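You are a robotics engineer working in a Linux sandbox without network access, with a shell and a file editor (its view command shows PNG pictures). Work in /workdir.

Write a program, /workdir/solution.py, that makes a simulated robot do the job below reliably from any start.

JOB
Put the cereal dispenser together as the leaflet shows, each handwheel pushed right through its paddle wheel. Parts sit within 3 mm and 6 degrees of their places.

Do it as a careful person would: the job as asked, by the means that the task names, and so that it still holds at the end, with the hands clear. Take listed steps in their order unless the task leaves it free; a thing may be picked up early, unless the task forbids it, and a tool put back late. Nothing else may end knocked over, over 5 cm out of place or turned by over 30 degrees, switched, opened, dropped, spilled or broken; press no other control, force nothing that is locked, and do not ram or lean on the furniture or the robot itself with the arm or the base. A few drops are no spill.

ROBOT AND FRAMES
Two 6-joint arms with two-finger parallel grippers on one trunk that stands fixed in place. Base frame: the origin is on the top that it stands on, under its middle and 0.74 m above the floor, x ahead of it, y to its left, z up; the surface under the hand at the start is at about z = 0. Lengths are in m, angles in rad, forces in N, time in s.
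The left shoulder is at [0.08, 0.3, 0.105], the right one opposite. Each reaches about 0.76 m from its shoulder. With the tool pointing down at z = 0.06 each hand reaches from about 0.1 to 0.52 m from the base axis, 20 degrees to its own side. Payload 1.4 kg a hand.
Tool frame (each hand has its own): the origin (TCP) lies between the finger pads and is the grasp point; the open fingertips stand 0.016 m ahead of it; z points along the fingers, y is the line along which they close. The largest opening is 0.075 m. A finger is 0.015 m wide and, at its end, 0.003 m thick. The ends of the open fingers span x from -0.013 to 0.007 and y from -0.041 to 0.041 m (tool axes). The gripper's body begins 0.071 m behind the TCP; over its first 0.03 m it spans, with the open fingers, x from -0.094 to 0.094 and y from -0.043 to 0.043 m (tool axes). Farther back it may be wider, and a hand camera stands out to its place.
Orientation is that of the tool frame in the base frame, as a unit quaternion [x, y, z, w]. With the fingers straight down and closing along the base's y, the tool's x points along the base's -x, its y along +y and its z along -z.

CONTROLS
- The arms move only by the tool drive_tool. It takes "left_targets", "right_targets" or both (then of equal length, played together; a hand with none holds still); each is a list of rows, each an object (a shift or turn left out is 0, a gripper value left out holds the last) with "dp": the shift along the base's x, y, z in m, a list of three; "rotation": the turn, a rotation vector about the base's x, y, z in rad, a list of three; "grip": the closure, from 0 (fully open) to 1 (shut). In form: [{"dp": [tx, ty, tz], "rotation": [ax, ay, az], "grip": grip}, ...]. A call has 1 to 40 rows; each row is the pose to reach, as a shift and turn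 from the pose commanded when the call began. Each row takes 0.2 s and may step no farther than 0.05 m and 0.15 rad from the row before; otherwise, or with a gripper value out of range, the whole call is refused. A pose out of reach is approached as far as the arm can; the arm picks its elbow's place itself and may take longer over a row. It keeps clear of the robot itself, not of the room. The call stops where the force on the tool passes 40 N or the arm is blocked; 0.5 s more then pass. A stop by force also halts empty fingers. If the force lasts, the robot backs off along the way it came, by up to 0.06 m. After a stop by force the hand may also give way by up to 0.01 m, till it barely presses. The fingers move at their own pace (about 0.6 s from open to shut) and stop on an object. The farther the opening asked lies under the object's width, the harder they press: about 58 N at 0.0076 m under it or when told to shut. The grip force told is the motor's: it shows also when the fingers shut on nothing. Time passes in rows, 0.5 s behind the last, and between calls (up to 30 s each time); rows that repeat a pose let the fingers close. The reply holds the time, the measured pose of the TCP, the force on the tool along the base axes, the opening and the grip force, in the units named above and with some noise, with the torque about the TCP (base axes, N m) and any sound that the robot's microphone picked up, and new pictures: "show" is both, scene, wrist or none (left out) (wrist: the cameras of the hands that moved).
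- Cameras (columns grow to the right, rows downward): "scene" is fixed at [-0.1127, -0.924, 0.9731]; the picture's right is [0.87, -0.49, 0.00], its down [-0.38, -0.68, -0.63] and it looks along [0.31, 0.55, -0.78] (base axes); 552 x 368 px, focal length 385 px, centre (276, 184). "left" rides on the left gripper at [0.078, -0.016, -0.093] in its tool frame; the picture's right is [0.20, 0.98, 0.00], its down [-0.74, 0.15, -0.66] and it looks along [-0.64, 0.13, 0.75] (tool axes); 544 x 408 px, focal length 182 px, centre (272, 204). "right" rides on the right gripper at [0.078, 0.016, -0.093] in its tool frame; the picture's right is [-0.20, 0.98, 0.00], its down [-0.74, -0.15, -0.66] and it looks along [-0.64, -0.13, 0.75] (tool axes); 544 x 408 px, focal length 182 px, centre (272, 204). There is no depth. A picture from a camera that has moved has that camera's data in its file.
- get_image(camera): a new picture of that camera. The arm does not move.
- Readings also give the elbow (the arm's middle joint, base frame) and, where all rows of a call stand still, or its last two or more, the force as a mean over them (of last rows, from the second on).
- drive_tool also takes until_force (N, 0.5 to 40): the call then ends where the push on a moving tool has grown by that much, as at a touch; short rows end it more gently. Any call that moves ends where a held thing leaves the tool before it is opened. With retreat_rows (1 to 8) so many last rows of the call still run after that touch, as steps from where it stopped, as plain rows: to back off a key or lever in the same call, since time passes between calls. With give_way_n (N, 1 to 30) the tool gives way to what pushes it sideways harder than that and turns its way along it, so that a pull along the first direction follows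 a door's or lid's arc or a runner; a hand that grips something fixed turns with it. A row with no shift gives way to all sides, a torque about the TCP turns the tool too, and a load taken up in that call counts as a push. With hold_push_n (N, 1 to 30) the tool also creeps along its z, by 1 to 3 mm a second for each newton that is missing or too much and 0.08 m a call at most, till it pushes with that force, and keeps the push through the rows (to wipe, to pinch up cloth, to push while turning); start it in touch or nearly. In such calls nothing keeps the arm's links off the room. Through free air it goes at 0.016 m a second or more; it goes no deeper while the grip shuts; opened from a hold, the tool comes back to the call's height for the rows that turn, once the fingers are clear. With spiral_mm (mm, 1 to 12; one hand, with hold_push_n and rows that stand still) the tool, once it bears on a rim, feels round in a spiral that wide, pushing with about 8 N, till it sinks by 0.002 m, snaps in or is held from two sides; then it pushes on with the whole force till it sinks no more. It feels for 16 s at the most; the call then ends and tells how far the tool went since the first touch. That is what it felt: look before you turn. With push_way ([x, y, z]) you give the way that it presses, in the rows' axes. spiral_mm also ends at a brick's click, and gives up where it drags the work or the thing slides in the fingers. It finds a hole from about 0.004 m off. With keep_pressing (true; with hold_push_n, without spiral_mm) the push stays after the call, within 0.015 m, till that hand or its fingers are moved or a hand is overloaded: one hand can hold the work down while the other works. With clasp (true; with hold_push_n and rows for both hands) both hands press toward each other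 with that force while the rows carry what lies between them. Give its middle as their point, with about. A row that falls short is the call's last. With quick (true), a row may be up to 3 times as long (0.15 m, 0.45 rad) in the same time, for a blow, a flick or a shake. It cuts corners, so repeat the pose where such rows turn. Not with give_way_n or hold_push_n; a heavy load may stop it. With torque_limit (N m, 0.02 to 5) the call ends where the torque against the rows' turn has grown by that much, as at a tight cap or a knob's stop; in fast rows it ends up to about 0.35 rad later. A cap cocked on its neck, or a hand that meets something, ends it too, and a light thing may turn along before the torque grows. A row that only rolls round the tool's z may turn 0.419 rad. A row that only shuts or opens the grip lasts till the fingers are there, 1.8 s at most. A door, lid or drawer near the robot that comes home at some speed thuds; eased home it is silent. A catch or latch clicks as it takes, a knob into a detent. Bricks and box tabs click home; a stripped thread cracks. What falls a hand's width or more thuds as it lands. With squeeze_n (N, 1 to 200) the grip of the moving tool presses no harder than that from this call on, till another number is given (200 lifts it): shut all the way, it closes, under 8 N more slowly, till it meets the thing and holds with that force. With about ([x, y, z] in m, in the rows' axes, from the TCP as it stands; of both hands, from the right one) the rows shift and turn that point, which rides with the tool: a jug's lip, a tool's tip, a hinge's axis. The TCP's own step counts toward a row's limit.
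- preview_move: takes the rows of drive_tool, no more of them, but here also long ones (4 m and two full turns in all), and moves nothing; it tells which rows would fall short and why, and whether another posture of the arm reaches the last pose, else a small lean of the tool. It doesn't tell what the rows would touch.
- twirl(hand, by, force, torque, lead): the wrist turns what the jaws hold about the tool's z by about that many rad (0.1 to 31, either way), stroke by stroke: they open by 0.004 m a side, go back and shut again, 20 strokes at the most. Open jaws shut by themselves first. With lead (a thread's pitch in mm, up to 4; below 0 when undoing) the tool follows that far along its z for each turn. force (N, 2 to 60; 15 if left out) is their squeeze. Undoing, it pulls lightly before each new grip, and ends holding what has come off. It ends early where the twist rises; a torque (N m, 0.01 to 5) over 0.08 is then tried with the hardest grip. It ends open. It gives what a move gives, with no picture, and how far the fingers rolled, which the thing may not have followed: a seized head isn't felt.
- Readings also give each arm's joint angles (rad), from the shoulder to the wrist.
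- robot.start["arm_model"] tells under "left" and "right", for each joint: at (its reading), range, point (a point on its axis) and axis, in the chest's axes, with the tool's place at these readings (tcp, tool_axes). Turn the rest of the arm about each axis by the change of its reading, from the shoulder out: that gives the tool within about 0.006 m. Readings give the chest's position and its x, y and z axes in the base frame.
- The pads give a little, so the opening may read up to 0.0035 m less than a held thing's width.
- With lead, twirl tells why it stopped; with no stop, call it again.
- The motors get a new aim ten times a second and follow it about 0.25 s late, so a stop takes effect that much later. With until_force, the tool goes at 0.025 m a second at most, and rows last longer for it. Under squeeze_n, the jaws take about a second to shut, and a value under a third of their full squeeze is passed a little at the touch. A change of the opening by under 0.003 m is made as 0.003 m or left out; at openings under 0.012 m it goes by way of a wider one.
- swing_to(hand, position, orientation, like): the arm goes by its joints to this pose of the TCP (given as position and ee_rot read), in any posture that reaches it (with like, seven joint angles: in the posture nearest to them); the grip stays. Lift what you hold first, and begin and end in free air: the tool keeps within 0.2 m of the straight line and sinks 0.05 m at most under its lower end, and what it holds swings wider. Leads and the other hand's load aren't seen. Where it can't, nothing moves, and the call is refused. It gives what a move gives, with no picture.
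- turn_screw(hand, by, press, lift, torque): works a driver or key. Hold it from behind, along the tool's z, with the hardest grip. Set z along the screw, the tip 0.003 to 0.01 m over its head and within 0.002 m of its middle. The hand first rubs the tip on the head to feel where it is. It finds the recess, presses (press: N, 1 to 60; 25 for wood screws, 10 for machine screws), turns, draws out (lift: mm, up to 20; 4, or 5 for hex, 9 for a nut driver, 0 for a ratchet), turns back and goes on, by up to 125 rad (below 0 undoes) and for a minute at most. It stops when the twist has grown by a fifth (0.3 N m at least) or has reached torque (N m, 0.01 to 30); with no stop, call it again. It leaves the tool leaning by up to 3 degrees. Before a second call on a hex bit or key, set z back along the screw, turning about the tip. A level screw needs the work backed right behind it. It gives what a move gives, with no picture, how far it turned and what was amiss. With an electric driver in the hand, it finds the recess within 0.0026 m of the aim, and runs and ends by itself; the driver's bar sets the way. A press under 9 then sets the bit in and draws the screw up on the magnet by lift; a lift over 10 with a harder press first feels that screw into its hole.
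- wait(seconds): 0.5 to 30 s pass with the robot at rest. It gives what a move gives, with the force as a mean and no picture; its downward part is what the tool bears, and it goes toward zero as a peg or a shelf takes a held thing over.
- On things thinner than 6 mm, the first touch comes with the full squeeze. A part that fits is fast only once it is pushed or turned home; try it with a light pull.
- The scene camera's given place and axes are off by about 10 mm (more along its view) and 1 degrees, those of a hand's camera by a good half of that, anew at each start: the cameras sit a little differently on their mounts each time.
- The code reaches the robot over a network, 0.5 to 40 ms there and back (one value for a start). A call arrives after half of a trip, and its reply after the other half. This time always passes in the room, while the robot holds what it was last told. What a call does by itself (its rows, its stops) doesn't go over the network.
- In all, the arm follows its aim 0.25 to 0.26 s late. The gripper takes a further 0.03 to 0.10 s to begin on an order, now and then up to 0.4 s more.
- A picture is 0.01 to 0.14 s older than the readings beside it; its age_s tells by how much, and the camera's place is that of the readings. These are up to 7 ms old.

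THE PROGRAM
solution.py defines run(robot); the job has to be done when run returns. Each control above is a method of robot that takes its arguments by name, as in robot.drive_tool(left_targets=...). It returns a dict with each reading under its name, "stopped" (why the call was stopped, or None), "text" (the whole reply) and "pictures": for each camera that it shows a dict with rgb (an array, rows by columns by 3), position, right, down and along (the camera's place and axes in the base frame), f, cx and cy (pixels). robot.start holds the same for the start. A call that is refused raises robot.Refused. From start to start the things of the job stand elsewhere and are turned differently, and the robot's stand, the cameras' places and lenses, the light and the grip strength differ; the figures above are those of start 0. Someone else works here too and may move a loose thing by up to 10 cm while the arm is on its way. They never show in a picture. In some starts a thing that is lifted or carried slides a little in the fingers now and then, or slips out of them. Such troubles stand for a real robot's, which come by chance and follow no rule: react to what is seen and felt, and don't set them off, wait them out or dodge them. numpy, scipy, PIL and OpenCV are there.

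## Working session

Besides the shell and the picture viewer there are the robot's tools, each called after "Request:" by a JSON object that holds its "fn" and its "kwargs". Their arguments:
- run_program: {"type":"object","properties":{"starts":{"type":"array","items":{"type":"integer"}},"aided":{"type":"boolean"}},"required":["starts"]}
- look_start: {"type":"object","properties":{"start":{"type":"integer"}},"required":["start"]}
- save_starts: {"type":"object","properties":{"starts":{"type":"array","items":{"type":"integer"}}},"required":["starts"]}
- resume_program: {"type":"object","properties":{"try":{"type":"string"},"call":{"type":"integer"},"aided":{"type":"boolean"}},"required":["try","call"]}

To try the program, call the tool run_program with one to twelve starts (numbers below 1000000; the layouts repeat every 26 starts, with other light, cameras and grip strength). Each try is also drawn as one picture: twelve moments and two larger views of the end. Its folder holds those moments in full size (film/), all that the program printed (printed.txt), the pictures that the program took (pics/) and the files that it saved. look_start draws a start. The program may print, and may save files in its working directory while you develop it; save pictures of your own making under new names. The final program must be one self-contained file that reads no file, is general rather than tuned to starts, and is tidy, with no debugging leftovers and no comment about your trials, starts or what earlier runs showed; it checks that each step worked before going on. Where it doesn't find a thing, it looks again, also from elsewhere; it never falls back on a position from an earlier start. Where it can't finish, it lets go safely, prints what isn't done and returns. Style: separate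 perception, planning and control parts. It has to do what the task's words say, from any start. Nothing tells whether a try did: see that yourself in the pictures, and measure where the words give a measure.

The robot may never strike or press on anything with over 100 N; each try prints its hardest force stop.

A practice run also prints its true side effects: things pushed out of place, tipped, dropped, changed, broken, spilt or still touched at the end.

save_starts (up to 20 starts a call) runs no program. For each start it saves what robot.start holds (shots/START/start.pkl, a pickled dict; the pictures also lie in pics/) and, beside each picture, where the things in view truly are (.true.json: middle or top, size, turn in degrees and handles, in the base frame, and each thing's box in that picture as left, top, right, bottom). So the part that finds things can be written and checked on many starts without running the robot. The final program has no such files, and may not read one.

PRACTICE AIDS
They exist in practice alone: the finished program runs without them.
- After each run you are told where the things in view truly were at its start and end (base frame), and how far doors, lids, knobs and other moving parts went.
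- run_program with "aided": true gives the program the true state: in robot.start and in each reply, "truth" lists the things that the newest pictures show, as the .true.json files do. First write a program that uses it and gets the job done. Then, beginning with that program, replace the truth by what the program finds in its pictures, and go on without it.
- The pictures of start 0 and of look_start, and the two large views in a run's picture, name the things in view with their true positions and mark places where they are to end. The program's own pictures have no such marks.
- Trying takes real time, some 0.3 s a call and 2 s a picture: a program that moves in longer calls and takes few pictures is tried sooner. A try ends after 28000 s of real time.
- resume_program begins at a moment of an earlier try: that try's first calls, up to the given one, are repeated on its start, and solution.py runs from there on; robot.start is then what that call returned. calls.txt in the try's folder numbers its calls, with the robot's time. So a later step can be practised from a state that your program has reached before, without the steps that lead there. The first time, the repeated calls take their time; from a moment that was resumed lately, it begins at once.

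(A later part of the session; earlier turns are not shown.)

```bash
cd /workdir && cat src/k_plan.py
```

```text
# ======================================================================================
# Planning: how to hold a part
# ======================================================================================

LEAST_GAP, LEAST_ROOM, LIFT = 5 * MM, 0.06, 0.025 * UP


class Place:
    """A pose for a part, with the way along which it comes out and the parts that it sits on or in."""

    def __init__(self, pose, way=LIFT, supports=()):
        self.pose, self.way, self.supports = pose, way, tuple(supports)


class Hold:
    """A way for a hand to hold a part at a place. The empty hand comes and goes by the shift back."""

    def __init__(self, hand, grasp, place, tool, back, cost):
        self.hand, self.grasp, self.place, self.tool, self.back, self.cost = hand, grasp, place, tool, back, cost


def reaches(world, hand, kind, place, grasps, taking):
    """The tool poses of each grasp's variants at a place (or a stack of them), and how awkward each is."""
    slants = kind.slants if taking and not place.supports else np.zeros(1)
    tips = at(z=14) @ turned(rot_x(slants)) @ at(z=-14)
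    variants = kind.symmetries[:, None] @ np.array([g.pose for g in grasps])[:, None, None] @ tips
    tools = place.pose[..., None, None, None, :, :] @ variants
    q, lifted = (joints_for(hand, pose) for pose in (tools, shifted(tools, place.way)))
    spare = np.minimum(world.tools[hand].spare(q), world.tools[hand].spare(lifted))
    costs = (np.array([g.cost for g in grasps])[:, None, None] + np.abs(slants) / (8 * DEG)
             + 2 * ramp(spare, 0.25, LEAST_ROOM) ** 2 + 0.6 * (q[..., 4] - np.pi / 2) ** 2 + 0.05 * q[..., 5] ** 2)
    for failed in world.setbacks:
        unlike = (apart(tools, failed.tool) / 0.03) ** 2 + (angle_between(tools, failed.tool) / (20 * DEG)) ** 2
        costs += (failed.hand == hand) * 1.8 * np.exp(-unlike)
    costs[(spare < LEAST_ROOM * grasps[0].margins) | (tools[..., 2, 2] > -0.2)] = np.inf
    return tools.reshape(tools.shape[:-4] + (-1, 4, 4)), costs.reshape(costs.shape[:-2] + (-1,))


def holds(world, hand, part, place, room, grasps, taking):
    """The best hold for each of the grasps that the hand can use at a place. The room has the part there."""
    found = {}
    if not grasps:
        return found
    tools, costs = reaches(world, hand, part.kind, place, grasps, taking)
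    openings = np.array([g.opening if taking else g.release() for g in grasps])
    top = carry(place.pose, part.kind.skin)[:, 2].max()
    for opening in set(openings):
        which, variant = np.nonzero(np.isfinite(costs) & (openings == opening)[:, None])
        if not len(which):
            continue
        tool, body = tools[which, variant], Body(world.tools[hand], room, opening)
        rise = np.maximum(top - carry(tool, [[0, 0, 0.016]])[:, :, 2], 0) + 0.012
        for back in (rise * UP, rise * tool[:, :3, 2] / np.minimum(tool[:, 2:3, 2], -0.5)):
            q = joints_for(hand, np.stack([shifted(tool, shift) for shift in (0, back / 2, back, place.way / 2, place.way)]))
            gap = body.clearance(q.reshape(-1, 6), (part,) + place.supports).reshape(5, -1).min(0)
            spare = body.spare(q[2])
            total = costs[which, variant] + 3 * ramp(gap, 0.012, LEAST_GAP) ** 2 + ramp(spare, 0.15, 0.03)
            for k in np.flatnonzero((gap > LEAST_GAP * grasps[0].margins) & (spare > 0.03)):
                grasp = grasps[which[k]]
                if grasp not in found or total[k] < found[grasp].cost:
                    found[grasp] = Hold(hand, grasp, place, tool[k], back[k], total[k])
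    return found


# ======================================================================================
# Planning: the leaflet's steps, and what to move next
# ======================================================================================

GENTLY, WIDELY, FIRMLY = ((2, 2.5), (3.5, 2.5), (5, 2.5)), ((3, 2.5), (5, 2.5), (7.5, 2.5)), ((2, 5), (3.5, 8), (5, 11))


class Seat:
    """Where a part belongs on its support. It comes in against the way, engaging over the last depth of it.

    Till it is snug, the hand feels round in circles, each with a radius and an aim beyond the seat. All is in millimetres.
    """

    def __init__(self, part, support, local, way, depth, feels=GENTLY, snug=3.0):
        self.part, self.support, self.local = part, support, local
        self.way, self.depth, self.feels, self.snug = np.array(way) * MM, depth * MM, np.array(feels) * MM, snug * MM
        self.shallow = depth < 10
        self.play = spread((1, 1, 0.4), (0.4, 15 if "wheel" in part.name else 0.4, 0.07 / part.kind.radius))

    def taken(self):
        return self.support is None or self.part.parent is self.support.part

    def pose(self, site=None):
        """The pose as the parts under it stand now, or with the stand at another site."""
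        if self.support is None:
            return self.part.pose() if site is None else site
        real = site is None and self.support.taken()
        return (self.support.part.pose() if real else self.support.pose(site)) @ self.local

    def direction(self):
        return self.pose()[:3, :3] @ unit(self.way)

    def pose_at(self, gap):
        return shifted(self.pose(), gap * self.direction())

    def stages(self):
        """Gaps to reach one after the other, past the rim and home, each with how far short the part may stay."""
        if self.shallow:
            return [(0.0, max(0.35 * self.depth, 1.6 * MM))]
        return [(self.depth - 7 * MM, 3.5 * MM), (0.0, 4 * MM)]

    def misfit(self, gap):
        """How far the part's leading end is off its pose at that gap: across the way at most, and along it."""
        skin, along = self.part.kind.skin, self.direction()
        heights = skin @ unit(self.way)
        leading = skin[heights < heights.min() + 8 * MM]
        errors = carry(self.part.pose(), leading) - carry(self.pose_at(gap), leading)
        return norm(errors - np.outer(errors @ along, along)).max(), (np.mean(errors @ along) + np.max(errors @ along)) / 2

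    def fault(self):
        """How far the part sits off its seat, as a share of what the job allows; a wheel may have any spin."""
        error = offset(self.local, self.part.local)
        error[4] *= "wheel" not in self.part.name
        perched = self.misfit(0.0)[1] / (0.5 * self.depth) if self.shallow else 0.0
        return max(norm(error[:3]) / (3 * MM), norm(error[3:]) / (6 * DEG), perched)

    def place(self, site=None):
        pose, supports, seat = self.pose(site), [], self.support
        while seat:
            supports, seat = supports + [seat.part], seat.support
        return Place(pose, pose[:3, :3] @ self.way, supports)


def leaflet_seats(world):
    """The seats in the leaflet's order; the stand's x runs from its orange label to its green one."""
    def twins(name):
        return sorted(world.named(name), key=lambda part: carry(inverse(stand.part.pose()), part.middle())[0])

    def coloured(name):
        return world.named("orange " + name) + world.named("green " + name)

    stand = Seat(world.named("stand")[0], None, at(), (0, 0, 0), 0)
    tray = Seat(world.named("tray")[0], stand, at(z=16), (0, 0, 20), 4, WIDELY, -9)
    bridge = Seat(world.named("bridge")[0], stand, at(z=116), (0, 0, 29), 20)
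    chutes = [Seat(part, bridge, at(x, 0, -10), (0, 0, 25), 16) for part, x in zip(twins("chute"), (-WINDOW_X, WINDOW_X))]
    paddles = [Seat(part, chute, at(z=51), (0, 0, 42), 22) for part, chute in zip(twins("paddle wheel"), chutes)]
    wheels = [Seat(part, chute, at(0, -10.3, HOLE_Z), (0, -70, 0), 61, FIRMLY, 0.5)
              for part, chute in zip(coloured("handwheel"), chutes)]
    hoppers = [Seat(part, chute, at(z=60), (0, 0, 17), 6, snug=1.7) for part, chute in zip(twins("hopper"), chutes)]
    lids = [Seat(part, hopper, at(z=123), (0, 0, 16), 7, ()) for part, hopper in zip(coloured("lid"), hoppers)]
    return [tray, bridge] + chutes + paddles + wheels + hoppers + lids


class Move:
    """Taking a part and putting it on its seat or, with none, on the table, where the onward hold takes it again."""

    def __init__(self, part, take, put, seat=None, onward=None):
        self.part, self.take, self.put, self.seat, self.onward = part, take, put, seat, onward
        self.cost = take.cost + put.cost


PARKED = {"left": posture("left", 65 * DEG, np.array(0.25), np.array(0.23), 25 * DEG),
          "right": posture("right", -95 * DEG, np.array(0.3), np.array(0.23), 25 * DEG)}
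SITES = frame(np.mgrid[0.28:0.345:0.015, -0.34:-0.11:0.02, 0:1].reshape(3, -1, 1).transpose(1, 2, 0),
              rot_z(np.array([-98, -90, -82]) * DEG)).reshape(-1, 4, 4)
LOOKOUTS = np.array([  # distance from the shoulder's axis, height, pitch
    (140, 180, 15), (200, 200, 20), (280, 190, 10), (360, 190, 10), (250, 300, 40), (350, 300, 35), (280, 380, 60)]) * [MM, MM, DEG]
TABLE_SPOTS = np.mgrid[0.1:0.45:0.02, -0.8:0.38:0.02, 0:1].reshape(3, -1, 1).transpose(1, 2, 0)
UNREACHABLE, MOST_MOVES, SPACING = 12.0, 4, 0.016


def other(hand):
    return "left" if hand == "right" else "right"


class Planner:
    def __init__(self, world):
        self.world, self.seats = world, leaflet_seats(world)
        self.stand = self.seats[0].support.part
        self.site = self.reviewed = None

    def open_seats(self):
        return [seat for seat in self.seats if not seat.taken()]

    def room(self, layout, hand, idle=None):
        idle = PARKED[other(hand)] if idle is None else idle
        return Room(layout, self.world.rests + arm_boxes(other(hand), idle))

    def holds(self, part, place, layout, taking, grasps=None):
        """For each hand, the best hold for each grasp."""
        return {hand: holds(self.world, hand, part, place, self.room({**layout, part: place.pose}, hand),
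                            list(part.kind.grasps if grasps is None else grasps[hand]), taking) for hand in SIDES}

    def source(self, part, layout):
        """Where a part is. One that hangs in its seat has to come out by the seat's way, and the stand is not lifted."""
        if part is self.stand:
            return Place(layout[part], 0 * UP)
        for seat in self.seats:
            place = seat.place()
            if seat.part.kind is part.kind and seat.support.taken() and apart(place.pose, layout[part]) < seat.depth + 0.02:
                return Place(layout[part], place.way, place.supports)
        return Place(layout[part])

    def present_hold(self, part):
        """How a part is held now, in the form in which holds are planned."""
        grasp = Grasp(inverse(part.local), part.grasp.width, part.grasp.opening, margins=0.4)
        hold = Hold(part.parent.hand, grasp, Place(part.pose()), part.parent.pose(), 0 * UP, 0.0)
        return {hold.hand: {grasp: hold}, other(hold.hand): {}}

    def as_held(self, move):
        """The hold at the end of a move, now that the part is in the fingers, or None if it is not possible."""
        place = move.seat.place() if move.seat else move.put.place
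        puts = self.holds(move.part, place, self.world.layout(), False, self.present_hold(move.part))
        return next(iter(puts[move.put.hand].values()), None)

    def direct(self, part, goal, layout, seat=None):
        if part.held():
            takes = self.present_hold(part)
            puts = self.holds(part, goal, layout, False, takes)
            return [Move(part, takes[hand][grasp], put, seat) for hand in SIDES for grasp, put in puts[hand].items()]
        puts = self.holds(part, goal, layout, False)
        takes = self.holds(part, self.source(part, layout), layout, True, puts)
        moves = [Move(part, take, puts[hand][grasp], seat) for hand in SIDES for grasp, take in takes[hand].items()]
        return sorted(moves, key=lambda move: move.cost)

    def layout_before(self, seat, layout, site=None):
        """How things will stand when it is this seat's turn."""
        earlier = self.seats[:self.seats.index(seat)]
        moved = {} if site is None else {self.stand: site}
        return {**layout, **moved, **{s.part: s.pose(site) for s in earlier if site is not None or not s.taken()}}

    def spots(self, part, layout, keep_free):
        """Poses in which the part can lie on the table, and a cost for how near they are to other things.

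        Parts that are left out of the layout could be cleared away, at a cost.
        """
        kind = part.kind
        spun = kind.lies[0] @ kind.symmetries @ inverse(kind.lies[0])
        yaws = np.arange(0, 2 * np.pi / np.sum(spun[:, 2, 2] > 0.999) - 1e-6, (10 if kind.radius > 0.1 else 22.5) * DEG)
        poses = frame(TABLE_SPOTS, rot_z(yaws)).reshape(-1, 4, 4) @ kind.lies[0]
        fixed = [box for hand in SIDES for box in arm_boxes(hand, PARKED[hand])]
        room = Room({p: pose for p, pose in layout.items() if p is not part}, self.world.rests + fixed + keep_free)
        gaps = room.floor_gaps(carry(poses, kind.skin)).min(1)
        poses, costs = poses[gaps > SPACING], 2.5 * ramp(gaps[gaps > SPACING], 0.06, SPACING) ** 2
        for p, pose in self.world.layout().items():
            if p not in layout and p is not part:
                costs += 2 * (Room({p: pose}, []).floor_gaps(carry(poses, kind.skin)).min(1) < SPACING + 0.01)
        return poses, costs

    def keep_free(self, part):
        """The table around the stand, where no part is to be set down; tall ones keep farther off."""
        margin = 45 if part.kind.middle[2] > 0.05 else 5
        here, site = self.stand.pose(), self.seats[0].support.pose(self.site)
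        return [(here @ at(z=10), (145, 67, 10)), (site @ at(0, -margin, 10), (140 + margin, 62 + 2 * margin, 10))]

    def rough_costs(self, part, poses, partners, taking):
        """The least cost at each pose, by reach alone, of a hold together with its partner at the other end."""
        best = np.full(len(poses), np.inf)
        for hand, paired in partners.items():
            grasps = sorted(paired, key=lambda grasp: paired[grasp].cost)[:10]
            near = np.flatnonzero(norm((poses[:, :3, 3] - arm_root(hand))[:, :2]) < 0.62)
            for rows in np.array_split(near, len(near) // 200 + 1) if grasps and len(near) else []:
                costs = reaches(self.world, hand, part.kind, Place(poses[rows]), grasps, taking)[1].min(-1)
                best[rows] = np.minimum(best[rows], (costs + [paired[g].cost for g in grasps]).min(-1))
        return best

    def set_aside(self, seat, layout, keep_free=()):
        """Moves that lay a part on the table where it can be taken to its seat from, the best first."""
        part = seat.part
        if part.times_moved >= MOST_MOVES and not part.held():
            return []
        source = Place(part.pose()) if part.held() else self.source(part, layout)
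        takes = self.present_hold(part) if part.held() else self.holds(part, source, layout, True)
        later = self.layout_before(seat, layout, self.site)
        finals = self.holds(part, seat.place(self.site), later, False)
        poses, costs = self.spots(part, layout, self.keep_free(part) + list(keep_free))
        costs += 2 * apart(poses, source.pose) + 2 * apart(poses, seat.pose(self.site))
        costs[(apart(poses, source.pose) < 0.03) & (angle_between(poses, source.pose) < 15 * DEG) & (not part.held())] = np.inf
        totals = costs + self.rough_costs(part, poses, takes, False)
        totals[np.isfinite(totals)] += self.rough_costs(part, poses[np.isfinite(totals)], finals, True)
        moves = []
        for _ in range(120):
            k = np.argmin(totals) if len(totals) else None
            if k is None or totals[k] > min([move.cost + 0.3 for move in moves], default=1e9):
                break
            totals[(apart(poses, poses[k]) < 0.03) & (angle_between(poses, poses[k]) < 12 * DEG)] += 0.5
            totals[k], spot = np.inf, Place(poses[k])
            again = self.holds(part, spot, later, True, finals)
            onward = min((Move(part, hold, finals[hand][grasp]) for hand in SIDES for grasp, hold in again[hand].items()),
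                         key=lambda move: move.cost, default=None)
            for hand, puts in self.holds(part, spot, layout, False, takes).items() if onward else []:
                for grasp, put in puts.items():
                    moves.append(Move(part, takes[hand][grasp], put, onward=onward.take))
                    moves[-1].cost += onward.cost + costs[k]
        return sorted(moves, key=lambda move: move.cost)

    def lay_down(self, part):
        """Moves that only get a held part safely onto the table."""
        layout, takes = self.world.layout(), self.present_hold(part)
        poses, costs = self.spots(part, layout, [])
        costs += 3 * apart(poses, part.pose()) + self.rough_costs(part, poses, takes, False)
        for pose in poses[np.argsort(costs)[:40]]:
            for hand, puts in self.holds(part, Place(pose), layout, False, takes).items():
                yield from (Move(part, takes[hand][grasp], put) for grasp, put in puts.items())

    def site_cost(self, site, takers, bound=np.inf):
        """How awkward the rest of the job is with the stand at this site; a part may have to change hands first."""
        total = 0.0
        for seat in self.open_seats()[::-1]:
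            if total < bound:
                found = self.holds(seat.part, seat.place(site), self.layout_before(seat, {}, site), False)
                total += min([hold.cost + 2 * max(hold.cost - 1.3, 0) + 2.5 * (hand not in takers[seat])
                              for hand in SIDES for hold in found[hand].values()] + [UNREACHABLE])
        return total

    def in_the_way(self, site, layout):
        """The seats whose parts lie where the stand would pass on its way to the site."""
        sweep = Room({}, [(blend(self.stand.pose(), site, share) @ at(z=10), (140, 62, 10)) for share in (0.3, 0.65, 1.0)])
        return [seat for seat in self.open_seats() if seat.part in layout
                and sweep.gaps(carry(layout[seat.part], seat.part.kind.skin) * [1, 1, 0]).min() < 0.012]

    def choose_site(self, layout):
        """Where the stand should be for the hands to work on it with ease, or None if it may as well stay."""
        here = self.stand.pose()
        takers = {seat: [hand for hand, found in self.holds(seat.part, Place(seat.part.pose()), {}, True).items() if found]
                  for seat in self.open_seats()}
        least, best = self.site_cost(here, takers) - 2.5, None
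        sites = SITES[Room({}, self.world.rests).floor_gaps(carry(SITES, self.stand.kind.skin)).min(1) > 0.012]
        efforts = [20 * apart(site, here) + 6 * angle_between(site, here) + 2 * len(self.in_the_way(site, layout)) for site in sites]
        for k in np.argsort(efforts)[:60]:
            cost = efforts[k] + self.site_cost(sites[k], takers, least - efforts[k] - 1)
            if cost < least - 1:
                least, best = cost + 0.7, sites[k]
        return best

    def shift_stand(self, layout):
        """Moves that bring the stand to a handy site, or clear its way there."""
        here = self.stand.pose()
        if self.reviewed is None or apart(here, self.reviewed) > 0.015 or angle_between(here, self.reviewed) > 5 * DEG:
            self.reviewed, self.site = here, self.choose_site(layout) if self.stand.times_moved < MOST_MOVES else None
        if self.site is not None:
            blockers, slide = self.in_the_way(self.site, layout), Place(self.site, 0 * UP)
            for seat in blockers:
                yield from self.set_aside(seat, layout)[:3]
            if blockers:
                yield from self.make_way(self.set_aside(blockers[0], self.bare(blockers[0].part)))
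            else:
                yield from self.direct(self.stand, slide, layout)[:4]
                yield from self.make_way(self.direct(self.stand, slide, self.bare(self.stand)))
        self.site = None

    def bare(self, part):
        """The layout without the loose parts but this one."""
        loose = [seat.part for seat in self.open_seats() if seat.part is not part]
        return {p: pose for p, pose in self.world.layout().items() if p not in loose}

    def hinders(self, other, move):
        """Whether a loose part keeps a move from being made."""
        layout = {**self.bare(move.part), other: other.pose()}
        gap = Room({other: other.pose()}, []).floor_gaps(carry(move.put.place.pose, move.part.kind.skin)).min()
        return (move.onward and gap < SPACING + 0.002) or not all(
            holds(self.world, hold.hand, move.part, hold.place, self.room({**layout, move.part: hold.place.pose}, hold.hand),
                  [hold.grasp], hold is not move.put) for hold in (move.take, move.put, move.onward) if hold)

    def make_way(self, wanted):
        """Moves that clear away what hinders one of the wanted moves, the one that is least hindered first."""
        layout = self.world.layout()
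        hindered = [([seat for seat in self.open_seats() if seat.part in layout and seat.part is not move.part
                      and self.hinders(seat.part, move)], move) for move in wanted[:10]]
        for seats, move in sorted(hindered, key=lambda entry: len(entry[0]) + 9 * (not entry[0]))[:3]:
            half = np.abs(move.part.kind.skin).max(0) / MM + 60
            for seat in seats:
                yield from self.set_aside(seat, layout, [(hold.place.pose, half) for hold in (move.take, move.put)])[:2]

    def will_be_blocked(self, seat, layout):
        """Whether the growing dispenser would keep the hands from a part that is needed later."""
        later = self.layout_before(seat, layout)
        if self.direct(seat.part, seat.place(), later):
            return False
        takes = self.holds(seat.part, self.source(seat.part, layout), later, True)
        return min([hold.cost for hand in SIDES for hold in takes[hand].values()], default=UNREACHABLE) > 3.5

    def moves(self):
        """What could be moved next, the best first."""
        layout, seats = self.world.layout(), self.open_seats()
        first = seats[0]
        for seat in seats:
            if seat.part.held():
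                if seat is first and self.stand.known:
                    yield from (move for move in self.direct(seat.part, seat.place(), layout, seat) if move.put.cost < 5)
                yield from self.set_aside(seat, layout)[:8]
                yield from self.lay_down(seat.part)
                return
        if not (first.part.known and self.stand.known):
            return
        yield from self.shift_stand(layout)
        for seat in seats[1:]:
            if seat.part.known and self.will_be_blocked(seat, layout):
                yield from self.set_aside(seat, layout)[:3]
        direct = self.direct(first.part, first.place(), layout, first)
        yield from (move for move in direct if move.cost < 6)
        yield from sorted(self.set_aside(first, layout) + direct, key=lambda move: move.cost + 2 * (move.seat is None))[:8]
        bare = self.bare(first.part)
        yield from self.make_way(self.direct(first.part, first.place(), bare, first))
        yield from self.make_way(self.set_aside(first, bare))

    def has_routes(self, move):
        part, tool, layout = move.part, self.world.tools[move.put.hand], self.world.layout()
        joints = lambda hold, shift: joints_for(tool.hand, shifted(hold.tool, shift))
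        empty = Body(tool, self.room(layout, tool.hand), move.take.grasp.opening)
        laden = Body(tool, self.room({p: pose for p, pose in layout.items() if p is not part}, tool.hand), move.take.grasp.width,
                     carry(inverse(move.take.tool) @ move.take.place.pose, part.kind.skin))
        lifted = tool.joints() if part.held() else joints(move.take, move.take.place.way)
        return ((part is self.stand or Route(laden, lifted, joints(move.put, move.put.place.way)).find() is not None)
                and (part.held() or Route(empty, PARKED[tool.hand], joints(move.take, move.take.back)).find() is not None))

    def next_move(self):
        return next(filter(self.has_routes, islice(self.moves(), 40)), None)


def lookouts(world, wanted, visited):
    """Hands and tool poses from which to look at some points, away from where has been looked from, the best first."""
    ranked = []
    for hand, tool in world.tools.items():
        body = Body(tool, Room(world.layout(), arm_boxes(other(hand), PARKED[other(hand)])), WIDEST)
        q = np.concatenate([posture(hand, azimuth * DEG, *LOOKOUTS.T) for azimuth in range(-110, 111, 15)])
        q = np.concatenate([q + [0, 0, 0, 0, lean, roll] for lean, roll in ((0, 0), (0, -1.2), (0, 1.2), (-0.5, 0), (0.5, 0))])
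        poses = tool_pose(hand, q[(tool.spare(q) > 0.1) & (body.clearance(q) > 0.03)])
        cameras = poses @ world.cameras[hand].local
        seen = carry(inverse(cameras), wanted)
        merits = np.mean(ramp(unit(seen)[..., 2], 0.6, 0.85) / np.maximum(norm(seen), 0.2), 1)
        for earlier_hand, earlier in visited:
            merits *= ramp(apart(cameras, earlier @ world.cameras[earlier_hand].local), -0.02, 0.2)
        ranked += [(merit, hand, pose) for merit, pose in zip(merits, poses)]
    return sorted(ranked, key=lambda entry: -entry[0])
```

```bash
cd /workdir && cat src/g_sight.py src/j_room.py
```

```text
# ======================================================================================
# Perception: following and finding the parts in a picture
# ======================================================================================

TABLE_LOW, TABLE_HIGH = np.array([-0.06, -0.95]), np.array([0.6, 0.47])
LEAFLET_X, LEAFLET_Y = 0.47, -0.25
FIT_FLOOR, FINGER_FLOOR = spread(0.2, 0.12), spread(0.5, 1.0)
STRAYS = {"held": [spread((3, 0.5, 3), (1.5, 5, 1.5)), spread((7, 1, 7), (4, 14, 4))],
          "lying": [spread((3, 3, 0.3), (0.3, 0.3, 3)), spread((10, 10, 0.3), (0.3, 0.3, 10))],
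          "seated": [spread(2, 3), spread(6, 8)]}
ENOUGH_SUPPORT = {"haze": 0.3, "steel": 0.33}


def open_table(spots):
    """Whether places on the table are clear of the robot's trunk and of where the leaflet stands."""
    behind = (spots[..., 0] > LEAFLET_X) & (spots[..., 1] > LEAFLET_Y)
    return np.all((spots > TABLE_LOW) & (spots < TABLE_HIGH), -1) & (norm(spots) > 0.07) & ~behind


def convincing(fit, strictness=1.0):
    enough = ENOUGH_SUPPORT.get(fit.shape.colour, 0.33) * strictness
    return fit.size >= 14 and fit.support >= enough and not fit.unproven.any()


class Sight:
    """One picture, from the scene camera or a hand's."""

    def __init__(self, world, name, picture):
        self.world, self.name, self.view, self.camera = world, name, View(picture), world.cameras[name]
        self.tool = world.tools.get(name)
        self.fits = {}

    def seen(self, pose):
        return inverse(self.camera.pose()) @ pose

    def calibrate_mount(self):
        """Learns from the fingers' outline how the camera sits on its gripper; it is least sure along its view."""
        believed, fingers = self.camera.local, finger_shape(self.name, self.tool.opening)
        held = [Screen(part.kind.shape, self.seen(part.pose())) for part in self.world.known() if part.parent is self.tool]
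        deviation = np.sqrt(np.diag(self.world.belief.covariance)[self.camera.slots][2])
        tries = []
        for depth in (0, -1.8, 1.8) if deviation > 3 * MM else (0,):
            self.camera.local = believed @ frame(depth * deviation * UP)
            twists = self.tool.twists() - adjoint(self.camera.local) @ self.camera.twists()
            doubt = self.world.belief.doubt(twists, FINGER_FLOOR)
            tries.append((Fit(self.view, fingers, inverse(self.camera.local), doubt, held), self.camera.local, twists))
        fit, local, twists = max(tries, key=lambda entry: entry[0].evidence)
        self.camera.local = local if convincing(fit, 1.3) else believed
        if convincing(fit, 1.3):
            self.world.belief.learn(twists, fit, FINGER_FLOOR)
        return fit

    def mask_robot(self, cell=4):
        view, balls = self.view, []
        for hand, tool in self.world.tools.items():
            centres, radii = arm_balls(hand, tool.joints(), tool.opening)
            balls += list(np.c_[centres, radii + 9 * MM][-len(LINK_RADII) if hand == self.name else 0:])
            balls += [np.r_[arm_chain(hand, tool.joints())[0][1], 0.075], np.r_[arm_root(hand) - 0.06 * UP, 0.055]]
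        centres, radii = carry(self.seen(at()), np.array(balls)[:, :3]), np.array(balls)[:, 3]
        rays = unit(view.rays(np.mgrid[0:view.size[0]:cell, 0:view.size[1]:cell].T + cell / 2)).astype(np.float32)
        along = rays @ centres.T.astype(np.float32)
        touched = (along > 0) & (along ** 2 > norm(centres) ** 2 - radii ** 2) & (norm(centres) > 1.05 * radii)
        depths = np.where(touched, along * rays[..., 2:], 9.0).min(-1).astype(np.float32)
        depths = cv2.resize(depths, view.size, interpolation=cv2.INTER_NEAREST)
        if self.tool:
            gripper = np.zeros(depths.shape, np.uint8)
            view.paint(gripper, carry(inverse(self.camera.local), finger_shape(self.name, self.tool.opening).triangles), 1)
            depths[cv2.dilate(gripper, np.ones((3, 3), np.uint8)) > 0] = 0
        view.cover_with(depths)

    def in_view(self, part):
        """Roughly how many pixels across the part looks, or 0 if it is out of the picture."""
        middle = carry(self.seen(part.pose()), part.kind.middle)
        slack = np.arcsin(min(part.kind.radius / norm(middle), 1))
        inside = np.all(np.arctan2(np.abs(middle[:2]), middle[2]) < np.arctan(self.view.size / 2 / self.view.f) + slack)
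        return 2 * self.view.f * slack * inside

    def screens(self, part):
        mine = carry(self.seen(part.pose()), part.kind.middle)
        found = []
        for other in self.world.known():
            pose = self.seen(other.pose())
            middle = carry(pose, other.kind.middle)
            gap = norm(unit(middle) - unit(mine)) - other.kind.radius / norm(middle) - part.kind.radius / norm(mine)
            if other is not part and gap < 0.1 and not (part.kind.shape.clear and other.kind is part.kind and other.parent is None):
                found.append(Screen(other.kind.shape, pose))
        return found

    def errors(self, part):
        """The twist of a part against the camera for each of the belief's errors."""
        return part.twists() - adjoint(inverse(self.seen(part.pose()))) @ self.camera.twists()

    def fit(self, part, stray=np.zeros(6), aligned=False):
        doubt = self.world.belief.doubt(self.errors(part), FIT_FLOOR) + part.looseness(stray)
        fit = Fit(self.view, part.kind.shape, self.seen(part.pose()), doubt, self.screens(part), aligned)
        fit.unproven &= not part.seated()
        return fit

    def learn(self, part, fit):
        self.world.belief.learn(self.errors(part), fit, FIT_FLOOR)
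        self.fits[part] = fit
        part.credit += fit.evidence
        if self.tool:
            part.misses, part.sightings = 0, part.sightings + 1
        if part.name == "chute" and part.parent is None:
            self.check_holes(part)

    def check_holes(self, chute):
        """A chute looks alike from all four sides but for the holes in two of its walls."""
        pose = self.seen(chute.pose())
        screens = [Screen(chute.kind.shape, pose)] + self.screens(chute)
        for k, turn in enumerate(turns(rot_z, 4)):
            for face in (25.8, 29.1):
                spots = carry(pose @ turn, np.array([(x, face, HOLE_Z) for x in (0, -10, 10)]) * MM)
                pixels = self.view.pixels(np.r_[spots, carry(pose @ turn, np.array([(0, face, HOLE_Z + 10)]) * MM)])
                area = abs(np.linalg.det(pixels[2:] - pixels[0]))
                if area > 25 and self.view.shows(spots).all() and not any(screen.hides(spots).any() for screen in screens):
                    shades = self.view.sample(self.view.logs, pixels[:3])
                    contrast = min(norm(shades[0] - shades[1]), norm(shades[0] - shades[2]))
                    chute.holes_seen += (-1) ** k * (ramp(contrast, 0.04, 0.2) - 0.4) * min(area / 100, 2)
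        if chute.holes_seen < 0:
            chute.turn_axes(ACROSS)
            chute.holes_seen *= -1

    def strays(self, part, fit):
        """Ways in which a part may have moved: its pose against its parent, the doubt of that, and how unlikely it is."""
        here, (near, far) = part.local, STRAYS["held" if part.held() else "seated" if part.parent else "lying"]
        found = [(here, near, 1), (here, far, 2)]
        if part.held() and not convincing(fit):
            found += [(turned(rot_y(angle * DEG)) @ here, far, 3) for angle in (-50, -25, 25, 50)]
        if fit.support > 0.2:
            slides = [here @ frame(axis * slide * MM) for axis in np.eye(3)[fit.unproven] for slide in range(-96, 97, 12)]
            fixed = 1 if part.held() else 2
            found += [(pose, near, 2) for pose in slides if abs(pose[fixed, 3] - here[fixed, 3]) < 0.3 * apart(pose, here)]
        return found

    def track_stray(self, part, fit):
        """Takes the part to have moved if that suits the picture clearly better, along the unproven axes if there are any."""
        merit = (lambda tried: tried.proofs[fit.unproven].min()) if fit.unproven.any() else lambda tried: tried.evidence
        best, least = (part.local, np.zeros(6)), max(merit(fit), 0)
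        for part.local, stray, unlikely in self.strays(part, fit):
            moved = self.fit(part, stray)
            weighed = (merit(moved) - 1 - 2 * unlikely) / (1 + 0.12 * unlikely)
            if convincing(moved, 1.15) and moved.size > 30 and weighed > least:
                best, least = (part.local, stray), weighed
        part.local = best[0]
        part.loosen(best[1])
        return self.fit(part) if best[1].any() else fit

    def follow(self, part, watched):
        """Corrects the belief by where the part shows. A watched one, or a loose one that fits badly, may have moved."""
        fit = self.fit(part)
        plain, poor = fit.size > 40 and fit.contour.share_seen > 0.45, not convincing(fit, 1.15)
        if (watched and (poor or not part.kind.shape.clear)) if part.seated() else (watched or plain and poor):
            fit = self.track_stray(part, fit)
        if convincing(fit):
            self.learn(part, fit)
        elif plain:
            part.misses += 1
            part.credit -= 0.2 * fit.size
        return fit

    def unexplained(self, colour, part):
        """The pixels of this colour that belong to neither the robot nor another known part."""
        taken = (self.view.cover < 0.25).astype(np.uint8)
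        for other in self.world.known():
            if other is not part and other in self.fits and (other.kind is part.kind or not other.kind.shape.clear):
                self.view.paint(taken, carry(self.seen(other.pose()), other.kind.shape.triangles), 1)
        taken = cv2.dilate(taken, np.ones((5, 5), np.uint8))
        return (self.view.colours[colour] > 0.5) & (taken == 0) & (self.view.cover > 8)

    def on_table(self, pixels, height):
        pose = self.camera.pose()
        rays = self.view.rays(pixels) @ pose[:3, :3].T
        return pose[:3, 3] + rays * ((height - pose[2, 3]) / np.minimum(rays[..., 2:], -1e-3))

    def seeds(self, part, colour, height):
        """Places at that height over the table where a patch of the colour shows."""
        mask = self.unexplained(colour, part)
        spots = self.on_table(np.c_[columns, rows], height)[:, :2]
        mask[rows, columns] = open_table(spots)
        scale = lambda spot: self.view.f / carry(self.seen(at()), spot)[..., 2].clip(0.05)
        if colour == "haze":
            grid = np.mgrid[0.08:0.57:0.045, -0.8:0.35:0.045, height:1:9].reshape(3, -1).T
            grid = grid[self.view.shows(carry(self.seen(at()), grid)) & (scale(grid) > 270) & open_table(grid[:, :2])]
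            pixels = self.view.pixels(carry(self.seen(at()), grid))
            if not len(grid):
                return []
            filled = self.view.sample(cv2.blur(mask.astype(np.float32), (21, 21)), pixels)
            return [grid[k] for k in np.argsort(-filled)[:24] if filled[k] > 0.25]
        _, _, stats, centres = cv2.connectedComponentsWithStats(mask.astype(np.uint8))
        spots = self.on_table(centres[1:], height)
        areas = stats[1:, cv2.CC_STAT_AREA] / scale(spots) ** 2
        fitting = (areas > 1e-4) & (areas < 6 * part.kind.radius ** 2) & (stats[1:, cv2.CC_STAT_AREA] > 15)
        return [spots[k] for k in np.argsort(-areas) if fitting[k]][:6]

    def guesses(self, part, lies):
        """Poses in which the part might lie by the patches of its colour, the likeliest first."""
        kind, ranked = part.kind, []
        step = np.clip(0.012 / kind.radius, 6 * DEG, 20 * DEG)
        for lie in lies:
            spun = lie @ kind.symmetries @ inverse(lie)
            period = 2 * np.pi / np.sum(spun[:, 2, 2] > 0.999)
            for colour, mark in kind.marks:
                mark = carry(lie, mark)
                for seed in self.seeds(part, colour, mark[2]):
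                    distance = carry(self.seen(at()), seed)[2]
                    shifts = shift_grid(np.clip(self.view.f * min(0.5 * kind.radius, 0.03) / distance, 5, 40), 9)
                    best = (0.0, None)
                    for yaw in np.arange(0, period - 1e-6, step):
                        pose = frame(seed - rot_z(yaw) @ mark, rot_z(yaw)) @ lie
                        contour = Contour(self.view, kind.shape, self.seen(pose), [], 50)
                        if contour.share_seen > 0.3 and len(contour.points) > 10:
                            scores = contour.likeness(shifts) / np.sqrt(contour.length.sum())
                            if scores.max() > best[0]:
                                pixel = self.view.pixels(carry(self.seen(at()), seed)) + shifts[scores.argmax()]
                                best = (scores.max(), shifted(pose, self.on_table(pixel, mark[2]) - seed))
                    if best[1] is not None:
                        ranked.append(best)
        return [pose for _, pose in sorted(ranked, key=lambda guess: -guess[0])]

    def find(self, part, lies):
        """Looks all over the picture for a part that is not where it was believed to be."""
        best, before = None, (part.parent, part.local, part.known, part.misses, self.world.belief.covariance.copy())
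        others = [other for other in self.world.known() if other is not part and not other.held() and not other.misses]
        for guess in self.guesses(part, lies)[:2 + len(lies)]:
            part.lay(guess, 8, 6)
            mistaken = not self.tool and any(kind is part.kind and apart(pose, guess) < 0.04 for kind, pose in self.world.bare_spots)
            if not mistaken and not any(part.overlaps(other) or other.overlaps(part) for other in others):
                fit = self.fit(part, aligned=True)
                likely = convincing(fit, 1.2) and fit.contour.share_seen > 0.3
                if likely and open_table((self.camera.pose() @ fit.pose)[:2, 3]) and (best is None or fit.evidence > best[0].evidence):
                    best = (fit, guess)
        part.parent, part.local, part.known, part.misses, self.world.belief.covariance = before
        if best:
            part.lay(best[1], 100, 30)
            part.sightings = part.credit = part.holes_seen = 0
            self.learn(part, best[0])
        return best is not None


class Eyes:
    """Takes pictures and keeps the belief about the parts up to date."""

    def __init__(self, robot, world):
        self.robot, self.world, self.views = robot, world, {}

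    def would_show(self, hand, tool, parts):
        """How much of each of these parts' edges a hand's camera would see from a tool pose."""
        mount = self.world.cameras[hand].local
        poses = {part: inverse(mount) @ (part.local if part.parent is self.world.tools[hand] else inverse(tool) @ part.pose())
                 for part in self.world.known() if part.parent or part in parts}
        screens = {part: Screen(part.kind.shape, pose) for part, pose in poses.items()}
        return np.array([Contour(self.views[hand], part.kind.shape, poses[part],
                                 [screens[other] for other in screens if other is not part], 40).length.sum() for part in parts])

    def look(self, camera, watched=()):
        return self.study(camera, self.robot.get_image(camera=camera)["pictures"][camera], watched)

    def study(self, camera, picture, watched=()):
        sight = Sight(self.world, camera, picture)
        if sight.tool:
            sight.calibrate_mount()
        sight.mask_robot()
        self.views[camera] = sight.view
        faint = lambda part: part.kind.shape.colour in ENOUGH_SUPPORT
        for part in sorted(self.world.known(), key=lambda part: (part in watched, faint(part), -sight.in_view(part))):
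            if sight.in_view(part) > 15 and (sight.tool or not part.kind.shape.clear):
                sight.follow(part, part in watched)
        absent = set()
        for part in sorted(self.world.parts, key=lambda part: (faint(part), not part.known)):
            if any(other.parent is part for other in sight.fits):
                part.misses = 0
            astray = part.known and part.misses and part.parent is None and part not in sight.fits
            if (astray or not part.known) and (sight.tool or not part.kind.shape.clear):
                if part.kind in absent or not sight.find(part, part.kind.lies if part.fallen else part.kind.lies[:1]):
                    absent.add(part.kind)
                    if part.known and part.misses > 1 and sight.tool:
                        self.world.forget(part)
        return sight


# ======================================================================================
# Planning: keeping clear of the room
# ======================================================================================

FIXTURES = [(at(0, 0, 55), (48, 48, 55)), (at(-45, 0, 250), (45, 30, 150)),
            (at(60, 300, 10), (36, 100, 10)), (at(60, -300, 10), (36, 100, 10)),
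            (at(470, 100, 0, rot_y(25 * DEG)) @ at(50, 0, 150), (50, 350, 150))]
FAR_ENOUGH, FINGER_TRUST, OVERHEAD = 0.06, 6 * MM, 0.165
FOOT_OFFSET, FOOT_HALF = np.array([0.007, 0, 0]), np.array([0.029, 0.109, 0.062])
OWN_RADII = np.r_[0.047, LINK_RADII[:5] - 4 * MM]
LEVERS = np.array([0.5, 0.5, 0.4, 0.3, 0.25, 0.15])


class Room:
    """Boxes around the fixtures, the parts of a layout and the arm that rests."""

    def __init__(self, layout, extras):
        boxes = [(pose, np.array(half) * MM, None) for pose, half in FIXTURES + extras]
        boxes += [(pose @ frame(centre), half, part) for part, pose in layout.items() for centre, half in part.kind.shape.boxes]
        poses, self.halves, self.owners = (np.array(column) for column in zip(*boxes))
        self.centres, self.axes = poses[:, :3, 3], poses[:, :3, :3]
        self.reach = (np.abs(self.axes) @ self.halves[..., None])[..., 0] + FAR_ENOUGH

    def gaps(self, points, trusted=()):
        """Each point's distance from the nearest box; the trusted parts count as a little farther off."""
        flat = points.reshape(-1, 3)
        near = np.all((self.centres + self.reach > flat.min(0)) & (self.centres - self.reach < flat.max(0)), 1)
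        axes = self.axes[near].transpose(2, 0, 1)
        local = axes.astype(np.float32) @ flat.T.astype(np.float32) - np.sum(axes * self.centres[near], 2, np.float32)[..., None]
        outside = np.maximum(np.abs(local) - self.halves[near].T[..., None].astype(np.float32), 0)
        distances = np.sqrt(np.sum(outside * outside, 0))
        distances[[owner in trusted for owner in self.owners[near]]] += FINGER_TRUST
        return distances.min(0, initial=1.0).reshape(points.shape[:-1])

    def floor_gaps(self, points, below=0.14, cell=4 * MM):
        """Each point's distance, as seen from above, from the boxes that begin below that height."""
        free = np.ones(np.ceil((TABLE_HIGH - TABLE_LOW) / cell).astype(int)[::-1], np.uint8)
        signs = np.stack(np.meshgrid(*3 * [(-1, 1)]), -1).reshape(-1, 3)
        for centre, axes, half in zip(self.centres, self.axes, self.halves):
            corners = centre + signs * half @ axes.T
            if corners[:, 2].min() < below:
                cv2.fillConvexPoly(free, cv2.convexHull(np.round((corners[:, :2] - TABLE_LOW) / cell).astype(np.int32)), 0)
        gaps = cv2.distanceTransform(np.pad(free[1:-1, 1:-1], 1), cv2.DIST_L2, 5) * cell
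        cells = np.clip(np.round((points[..., :2] - TABLE_LOW) / cell).astype(int), 0, np.array(free.shape[::-1]) - 1)
        return gaps[cells[..., 1], cells[..., 0]]


class Body:
    """An arm in a room, with its opening and the points of what it carries, in the tool's axes."""

    def __init__(self, tool, room, opening, load=np.zeros((0, 3))):
        self.hand, self.spare, self.room, self.laden = tool.hand, tool.spare, room, len(load) > 0
        self.misreading = tool.misreading()
        self.balls = np.concatenate([gripper_balls(tool.hand, opening), np.c_[load, np.full(len(load), 2 * MM)]])

    def own_gaps(self, q):
        """The gaps from the hand to the arm's own shoulder, links and foot; the robot goes by its readings for these."""
        points, axes, tool = arm_chain(self.hand, q - self.misreading)
        hand, own = carry(tool, self.balls[:, :3]), np.concatenate([points[:, 1:2], link_centres(points, axes)[:, :5]], 1)
        foot = norm(np.maximum(np.abs(hand - (arm_root(self.hand) + FOOT_OFFSET) * [1, 1, 0]) - FOOT_HALF, 0))
        return np.minimum((norm(hand[:, :, None] - own[:, None]) - OWN_RADII).min(2), foot) - self.balls[:, 3]

    def clearance(self, q, trusted=None):
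        """The least gap to the room and to the arm itself. Fingers may come near the trusted parts and the table."""
        points, axes, tool = arm_chain(self.hand, q)
        hand, radii = carry(tool, self.balls[:, :3]), self.balls[:, 3]
        fingers, rest = hand[:, :FINGER_COUNT], hand[:, FINGER_COUNT:]
        credit = 0.0 if trusted is None else FINGER_TRUST
        gaps = [np.minimum(self.room.gaps(fingers, trusted or ()), fingers[..., 2] + credit) - radii[:FINGER_COUNT],
                np.minimum(self.room.gaps(rest), rest[..., 2]) - radii[FINGER_COUNT:],
                self.room.gaps(link_centres(points, axes)) - LINK_RADII, self.own_gaps(q)]
        return np.minimum(np.concatenate(gaps, 1).min(1), FAR_ENOUGH)


def posture(hand, azimuth, radius, height, pitch):
    """Joint angles that put the tool that far from the shoulder's axis and over the table, leaning outward."""
    pose = frame(arm_root(hand) * [1, 1, 0], rot_z(azimuth)) @ frame(np.stack([radius, 0 * radius, height], -1), rot_y(-pitch) @ FINGERS_DOWN)
    return joints_for(hand, pose)


def arm_boxes(hand, q):
    """Boxes, as (pose, half sizes in millimetres), around an arm; the robot wants much room at its links."""
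    points, axes, tool = arm_chain(hand, q)
    boxes = [(frame(centre), 3 * [radius / MM + 45 - 15 * (k < 3)]) for k, (centre, radius) in enumerate(zip(link_centres(points, axes), LINK_RADII))]
    return boxes + [(frame(arm_root(hand) - 0.03 * UP), (48, 48, 78)), (tool @ at(6, 0, -115), (103, 50, 50)),
                    (tool @ at(-30, 0, -26), (45, 50, 42))]


def between(start, end, spacing):
    shares = np.linspace(0, 1, int(np.abs(end - start) @ LEVERS / spacing) + 2)
    return start + shares[:, None] * (end - start)


def dense(path, spacing):
    return np.concatenate([between(a, b, spacing)[:-1] for a, b in zip(path, path[1:])] + [path[-1:]])


class Route:
    """Finds a way between two postures. An empty hand keeps over the height of all loose things where it can."""

    def __init__(self, body, start, goal):
        self.body, self.ends, self.climb = body, np.array([start, goal]), 0.0
        self.end_gaps, self.end_tools = body.clearance(self.ends), tool_pose(body.hand, self.ends)

    def lay_nodes(self):
        """Postures near each end, and travelling postures in between."""
        body, tools = self.body, self.end_tools
        nearby = [shifted(tool, height * way) for tool in tools for way in (UP, -tool[:3, 2])
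                  for height in (0.015, 0.03, 0.05, 0.08, 0.11)]
        random = np.random.default_rng(0)
        for tool in tools:
            sizes = random.uniform(0.1, 1, (130, 1))
            shifts = sizes * (0.13 * UP + 0.05 * random.normal(size=(130, 3)))
            twists = Rotation.from_rotvec(sizes * 0.25 * random.normal(size=(130, 3))).as_matrix()
            nearby += list(frame(tool[:3, 3] + shifts, twists @ tool[:3, :3]))
        radius, height, pitch = np.meshgrid(np.arange(0.13, 0.42, 0.07), np.arange(0.07, 0.45, 0.06), np.arange(0, 61, 20) * DEG)
        levels = posture(body.hand, 0.0, radius.ravel(), height.ravel(), pitch.ravel())
        nodes, groups = [joints_for(body.hand, np.array(nearby))], [-1 - np.arange(len(nearby))]
        for heading in self.ends[:, 0]:
            for roll in self.ends[:, 5]:
                nodes.append(np.c_[np.full(len(levels), heading), levels[:, 1:5], np.full(len(levels), roll)])
                groups.append(np.arange(len(levels)))
        usable = body.spare(np.concatenate(nodes)) > 0.07
        self.nodes, self.groups = np.concatenate(nodes)[usable], np.concatenate(groups)[usable]

    def slack(self, q, margin):
        """The clearance beyond the margin, which shrinks toward the two ends."""
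        travel = np.abs(q[:, None] - self.ends) @ LEVERS
        gaps = self.body.clearance(q) - np.minimum((self.end_gaps - 3 * MM + 0.06 * travel).min(1), margin)
        places, ends = tool_pose(self.body.hand, q)[:, :3, 3], self.end_tools[:, :3, 3]
        lowest = (ends[:, 2] - 0.05 + self.climb * norm(places[:, None, :2] - ends[:, :2])).min(1)
        return np.minimum(gaps, places[:, 2] - np.minimum(lowest, OVERHEAD))

    def is_straight(self, margin):
        return self.passable(*self.ends, margin)

    def passable(self, a, b, margin):
        q = between(a, b, 0.015)
        return all(len(part) == 0 or self.slack(part, margin).min() >= 0 for part in (q[2::4], q))

    def search(self, margin, patience=120):
        clear = self.slack(self.nodes, margin) >= 0
        nodes, groups = np.concatenate([self.ends, self.nodes[clear]]), np.r_[-1000, -1001, self.groups[clear]]
        places = tool_pose(self.body.hand, nodes)[:, :3, 3]
        lengths = norm((nodes[:, None] - nodes) * LEVERS) + norm(places[:, None] - places)
        linked = (np.argsort(np.argsort(lengths, 1), 1) < 12) | (groups[:, None] == groups)
        lengths, checked = (lengths + 0.01) * (linked | linked.T), set()
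        for _ in range(patience):
            before = dijkstra(csr_matrix(lengths), indices=1, return_predecessors=True)[1]
            if before[0] < 0:
                break
            path = [0]
            while path[-1] != 1:
                path.append(before[path[-1]])
            failed = [(a, b) for a, b in zip(path, path[1:])
                      if (a, b) not in checked and not self.passable(nodes[a], nodes[b], margin)]
            if not failed:
                return self.shortened(list(nodes[path]), margin)
            checked.update(zip(path, path[1:]))
            for a, b in failed:
                lengths[a, b] = lengths[b, a] = 0
        return None

    def shortened(self, path, margin):
        for k in range(len(path) - 2):
            for skip in range(len(path) - 1, k + 1, -1):
                if self.passable(path[k], path[skip], margin):
                    del path[k + 1:skip]
                    break

    def find(self):
        self.lay_nodes()
        for self.climb, margin in ((1.4, 0.028), (0.0, 0.028), (0.0, 0.018), (0.0, 0.01), (0.0, 0.006))[self.body.laden:]:
            path = self.ends if self.is_straight(margin) else self.search(margin)
            if path is not None:
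                return path
        return None
```

```bash
cd /workdir && W=220 N=80 tools/lg 030_start5 0 74
```

```text
/workdir/runs/030_start5
 0 0 look scene +st 0.56/263 +tr 0.48/43 +ch 0.65/72 +pawh 0.52/66 +orha 0.62/28 +orli 0.59/86 +ch 0.63/25 +grha 0.60/24
 0 0 look left 
 0 0 look right +ho 0.43/285
 4 9 look left !tr 0.27/161 +br 0.62/241 +ho 0.56/154
 6 13 look left +tr 0.46/214
 9 19 look right +ho 0.40/109
 11 22 look right +ho 0.43/179
 13 26 look right +pawh 0.51/151 +grli 0.62/87
 15 28 look right 
 17 31 look scene 
 17 31 MOVE tray left 11.7 [0.26 0.28] [-42. 0. 128. 51. 89. -43.] [ -5. -2. 129. 51. 90. -5.] plan 8s
 19 40 look left !tr 0.04/156
 19 40 TROUBLE the tray is not where it was T [452.6 -56.8 10. ] yaw 93 tilt 0 z [0.0, 0.02] bel [-1191. 51. 0.] st [0.236, -0.309]
 20 40 look scene !tr 0.01/30
 22 45 look left 
 22 45 MOVE bridge left 8.8 [0.16 0.14] [ 28. 7. 124. 56. 85. 27.] [ 40. -2. 133. 53. 82. 50.] plan 1s
 24 50 look left !tr 0.17/197 br 0.54/428
 26 54 LOST tray left [293. 435. 10.] T [452.6 -56.8 10. ] yaw 93 tilt 0 z [0.0, 0.02] bel [-1195. 140. 0.] st [0.236, -0.309]
 26 54 look left !tr 0.26/191 br 0.52/535
 28 59 grip 0 -> 35.3
 30 62 look left br 0.51/459
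 32 65 look left br 0.53/459
 35 70 grip 49 -> 49.3
 37 72 look left br 0.52/512
 37 72 DONE bridge T [-452.9 -62.4 6. ] yaw 97 tilt 0 z [0.0, 0.012] bel [-0. 0. 0.] st [0.236, -0.309]
 39 77 look left 
 41 83 look left 
 43 88 look left 
 45 91 FOUND tray left [207. 445. 10.] T [452.6 -56.8 10. ] yaw 93 tilt 0 z [0.0, 0.02] bel [-1209. 54. 0.] st [0.236, -0.309]
 45 91 look left +tr 0.40/199
 46 91 look scene !tr 0.16/59
 48 96 look left !tr 0.04/49
 50 102 LOST tray left [207. 446. 10.] T [452.6 -56.8 10. ] yaw 93 tilt 0 z [0.0, 0.02] bel [-1210. 53. 1.] st [0.236, -0.309]
 50 102 look left !tr 0.20/120
 53 111 look right 
 55 114 look right 
 56 114 look scene 
 58 119 look right 
 60 124 look right 
 62 128 look right 
 65 137 look left 
 66 137 look scene 
 69 146 look right !orli 0.14/100
 72 157 look left 
 72 157 STOPPING the hands find no way to put the tray in
 74 162 look scene 
 74 162 END br [-452.9 -62.4 -110. ] yaw 7.0 tilt 0 bel 9.00
 74 162 END ch [-146.8 -106.3 -106. ] yaw -38.0 tilt 0 bel 9.00
 74 162 END ch [-266.8 -106.3 -106. ] yaw -38.0 tilt 0 bel 9.00
 74 162 END pawh [-162.3 19.7 -138. ] yaw -9.0 tilt 90 bel 9.00
 74 162 END pawh [ 126. -62.8 -138. ] yaw -27.0 tilt 90 bel 9.00
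 74 162 END orha [-311.5 10.6 -140. ] yaw -3.0 tilt 90 bel 9.00
 74 162 END ho [-157.6 146.6 -166. ] yaw 11.0 tilt 0 bel 9.00
 74 162 END ho [ 109.4 213.4 -166. ] yaw 21.0 tilt 0 bel 9.00
 74 162 END orli [-286.1 159.3 -289. ] yaw -9.0 tilt 0 bel 9.00
 74 162 END grli [ 260.2 91.4 -289. ] yaw -17.0 tilt 0 bel 9.00
```

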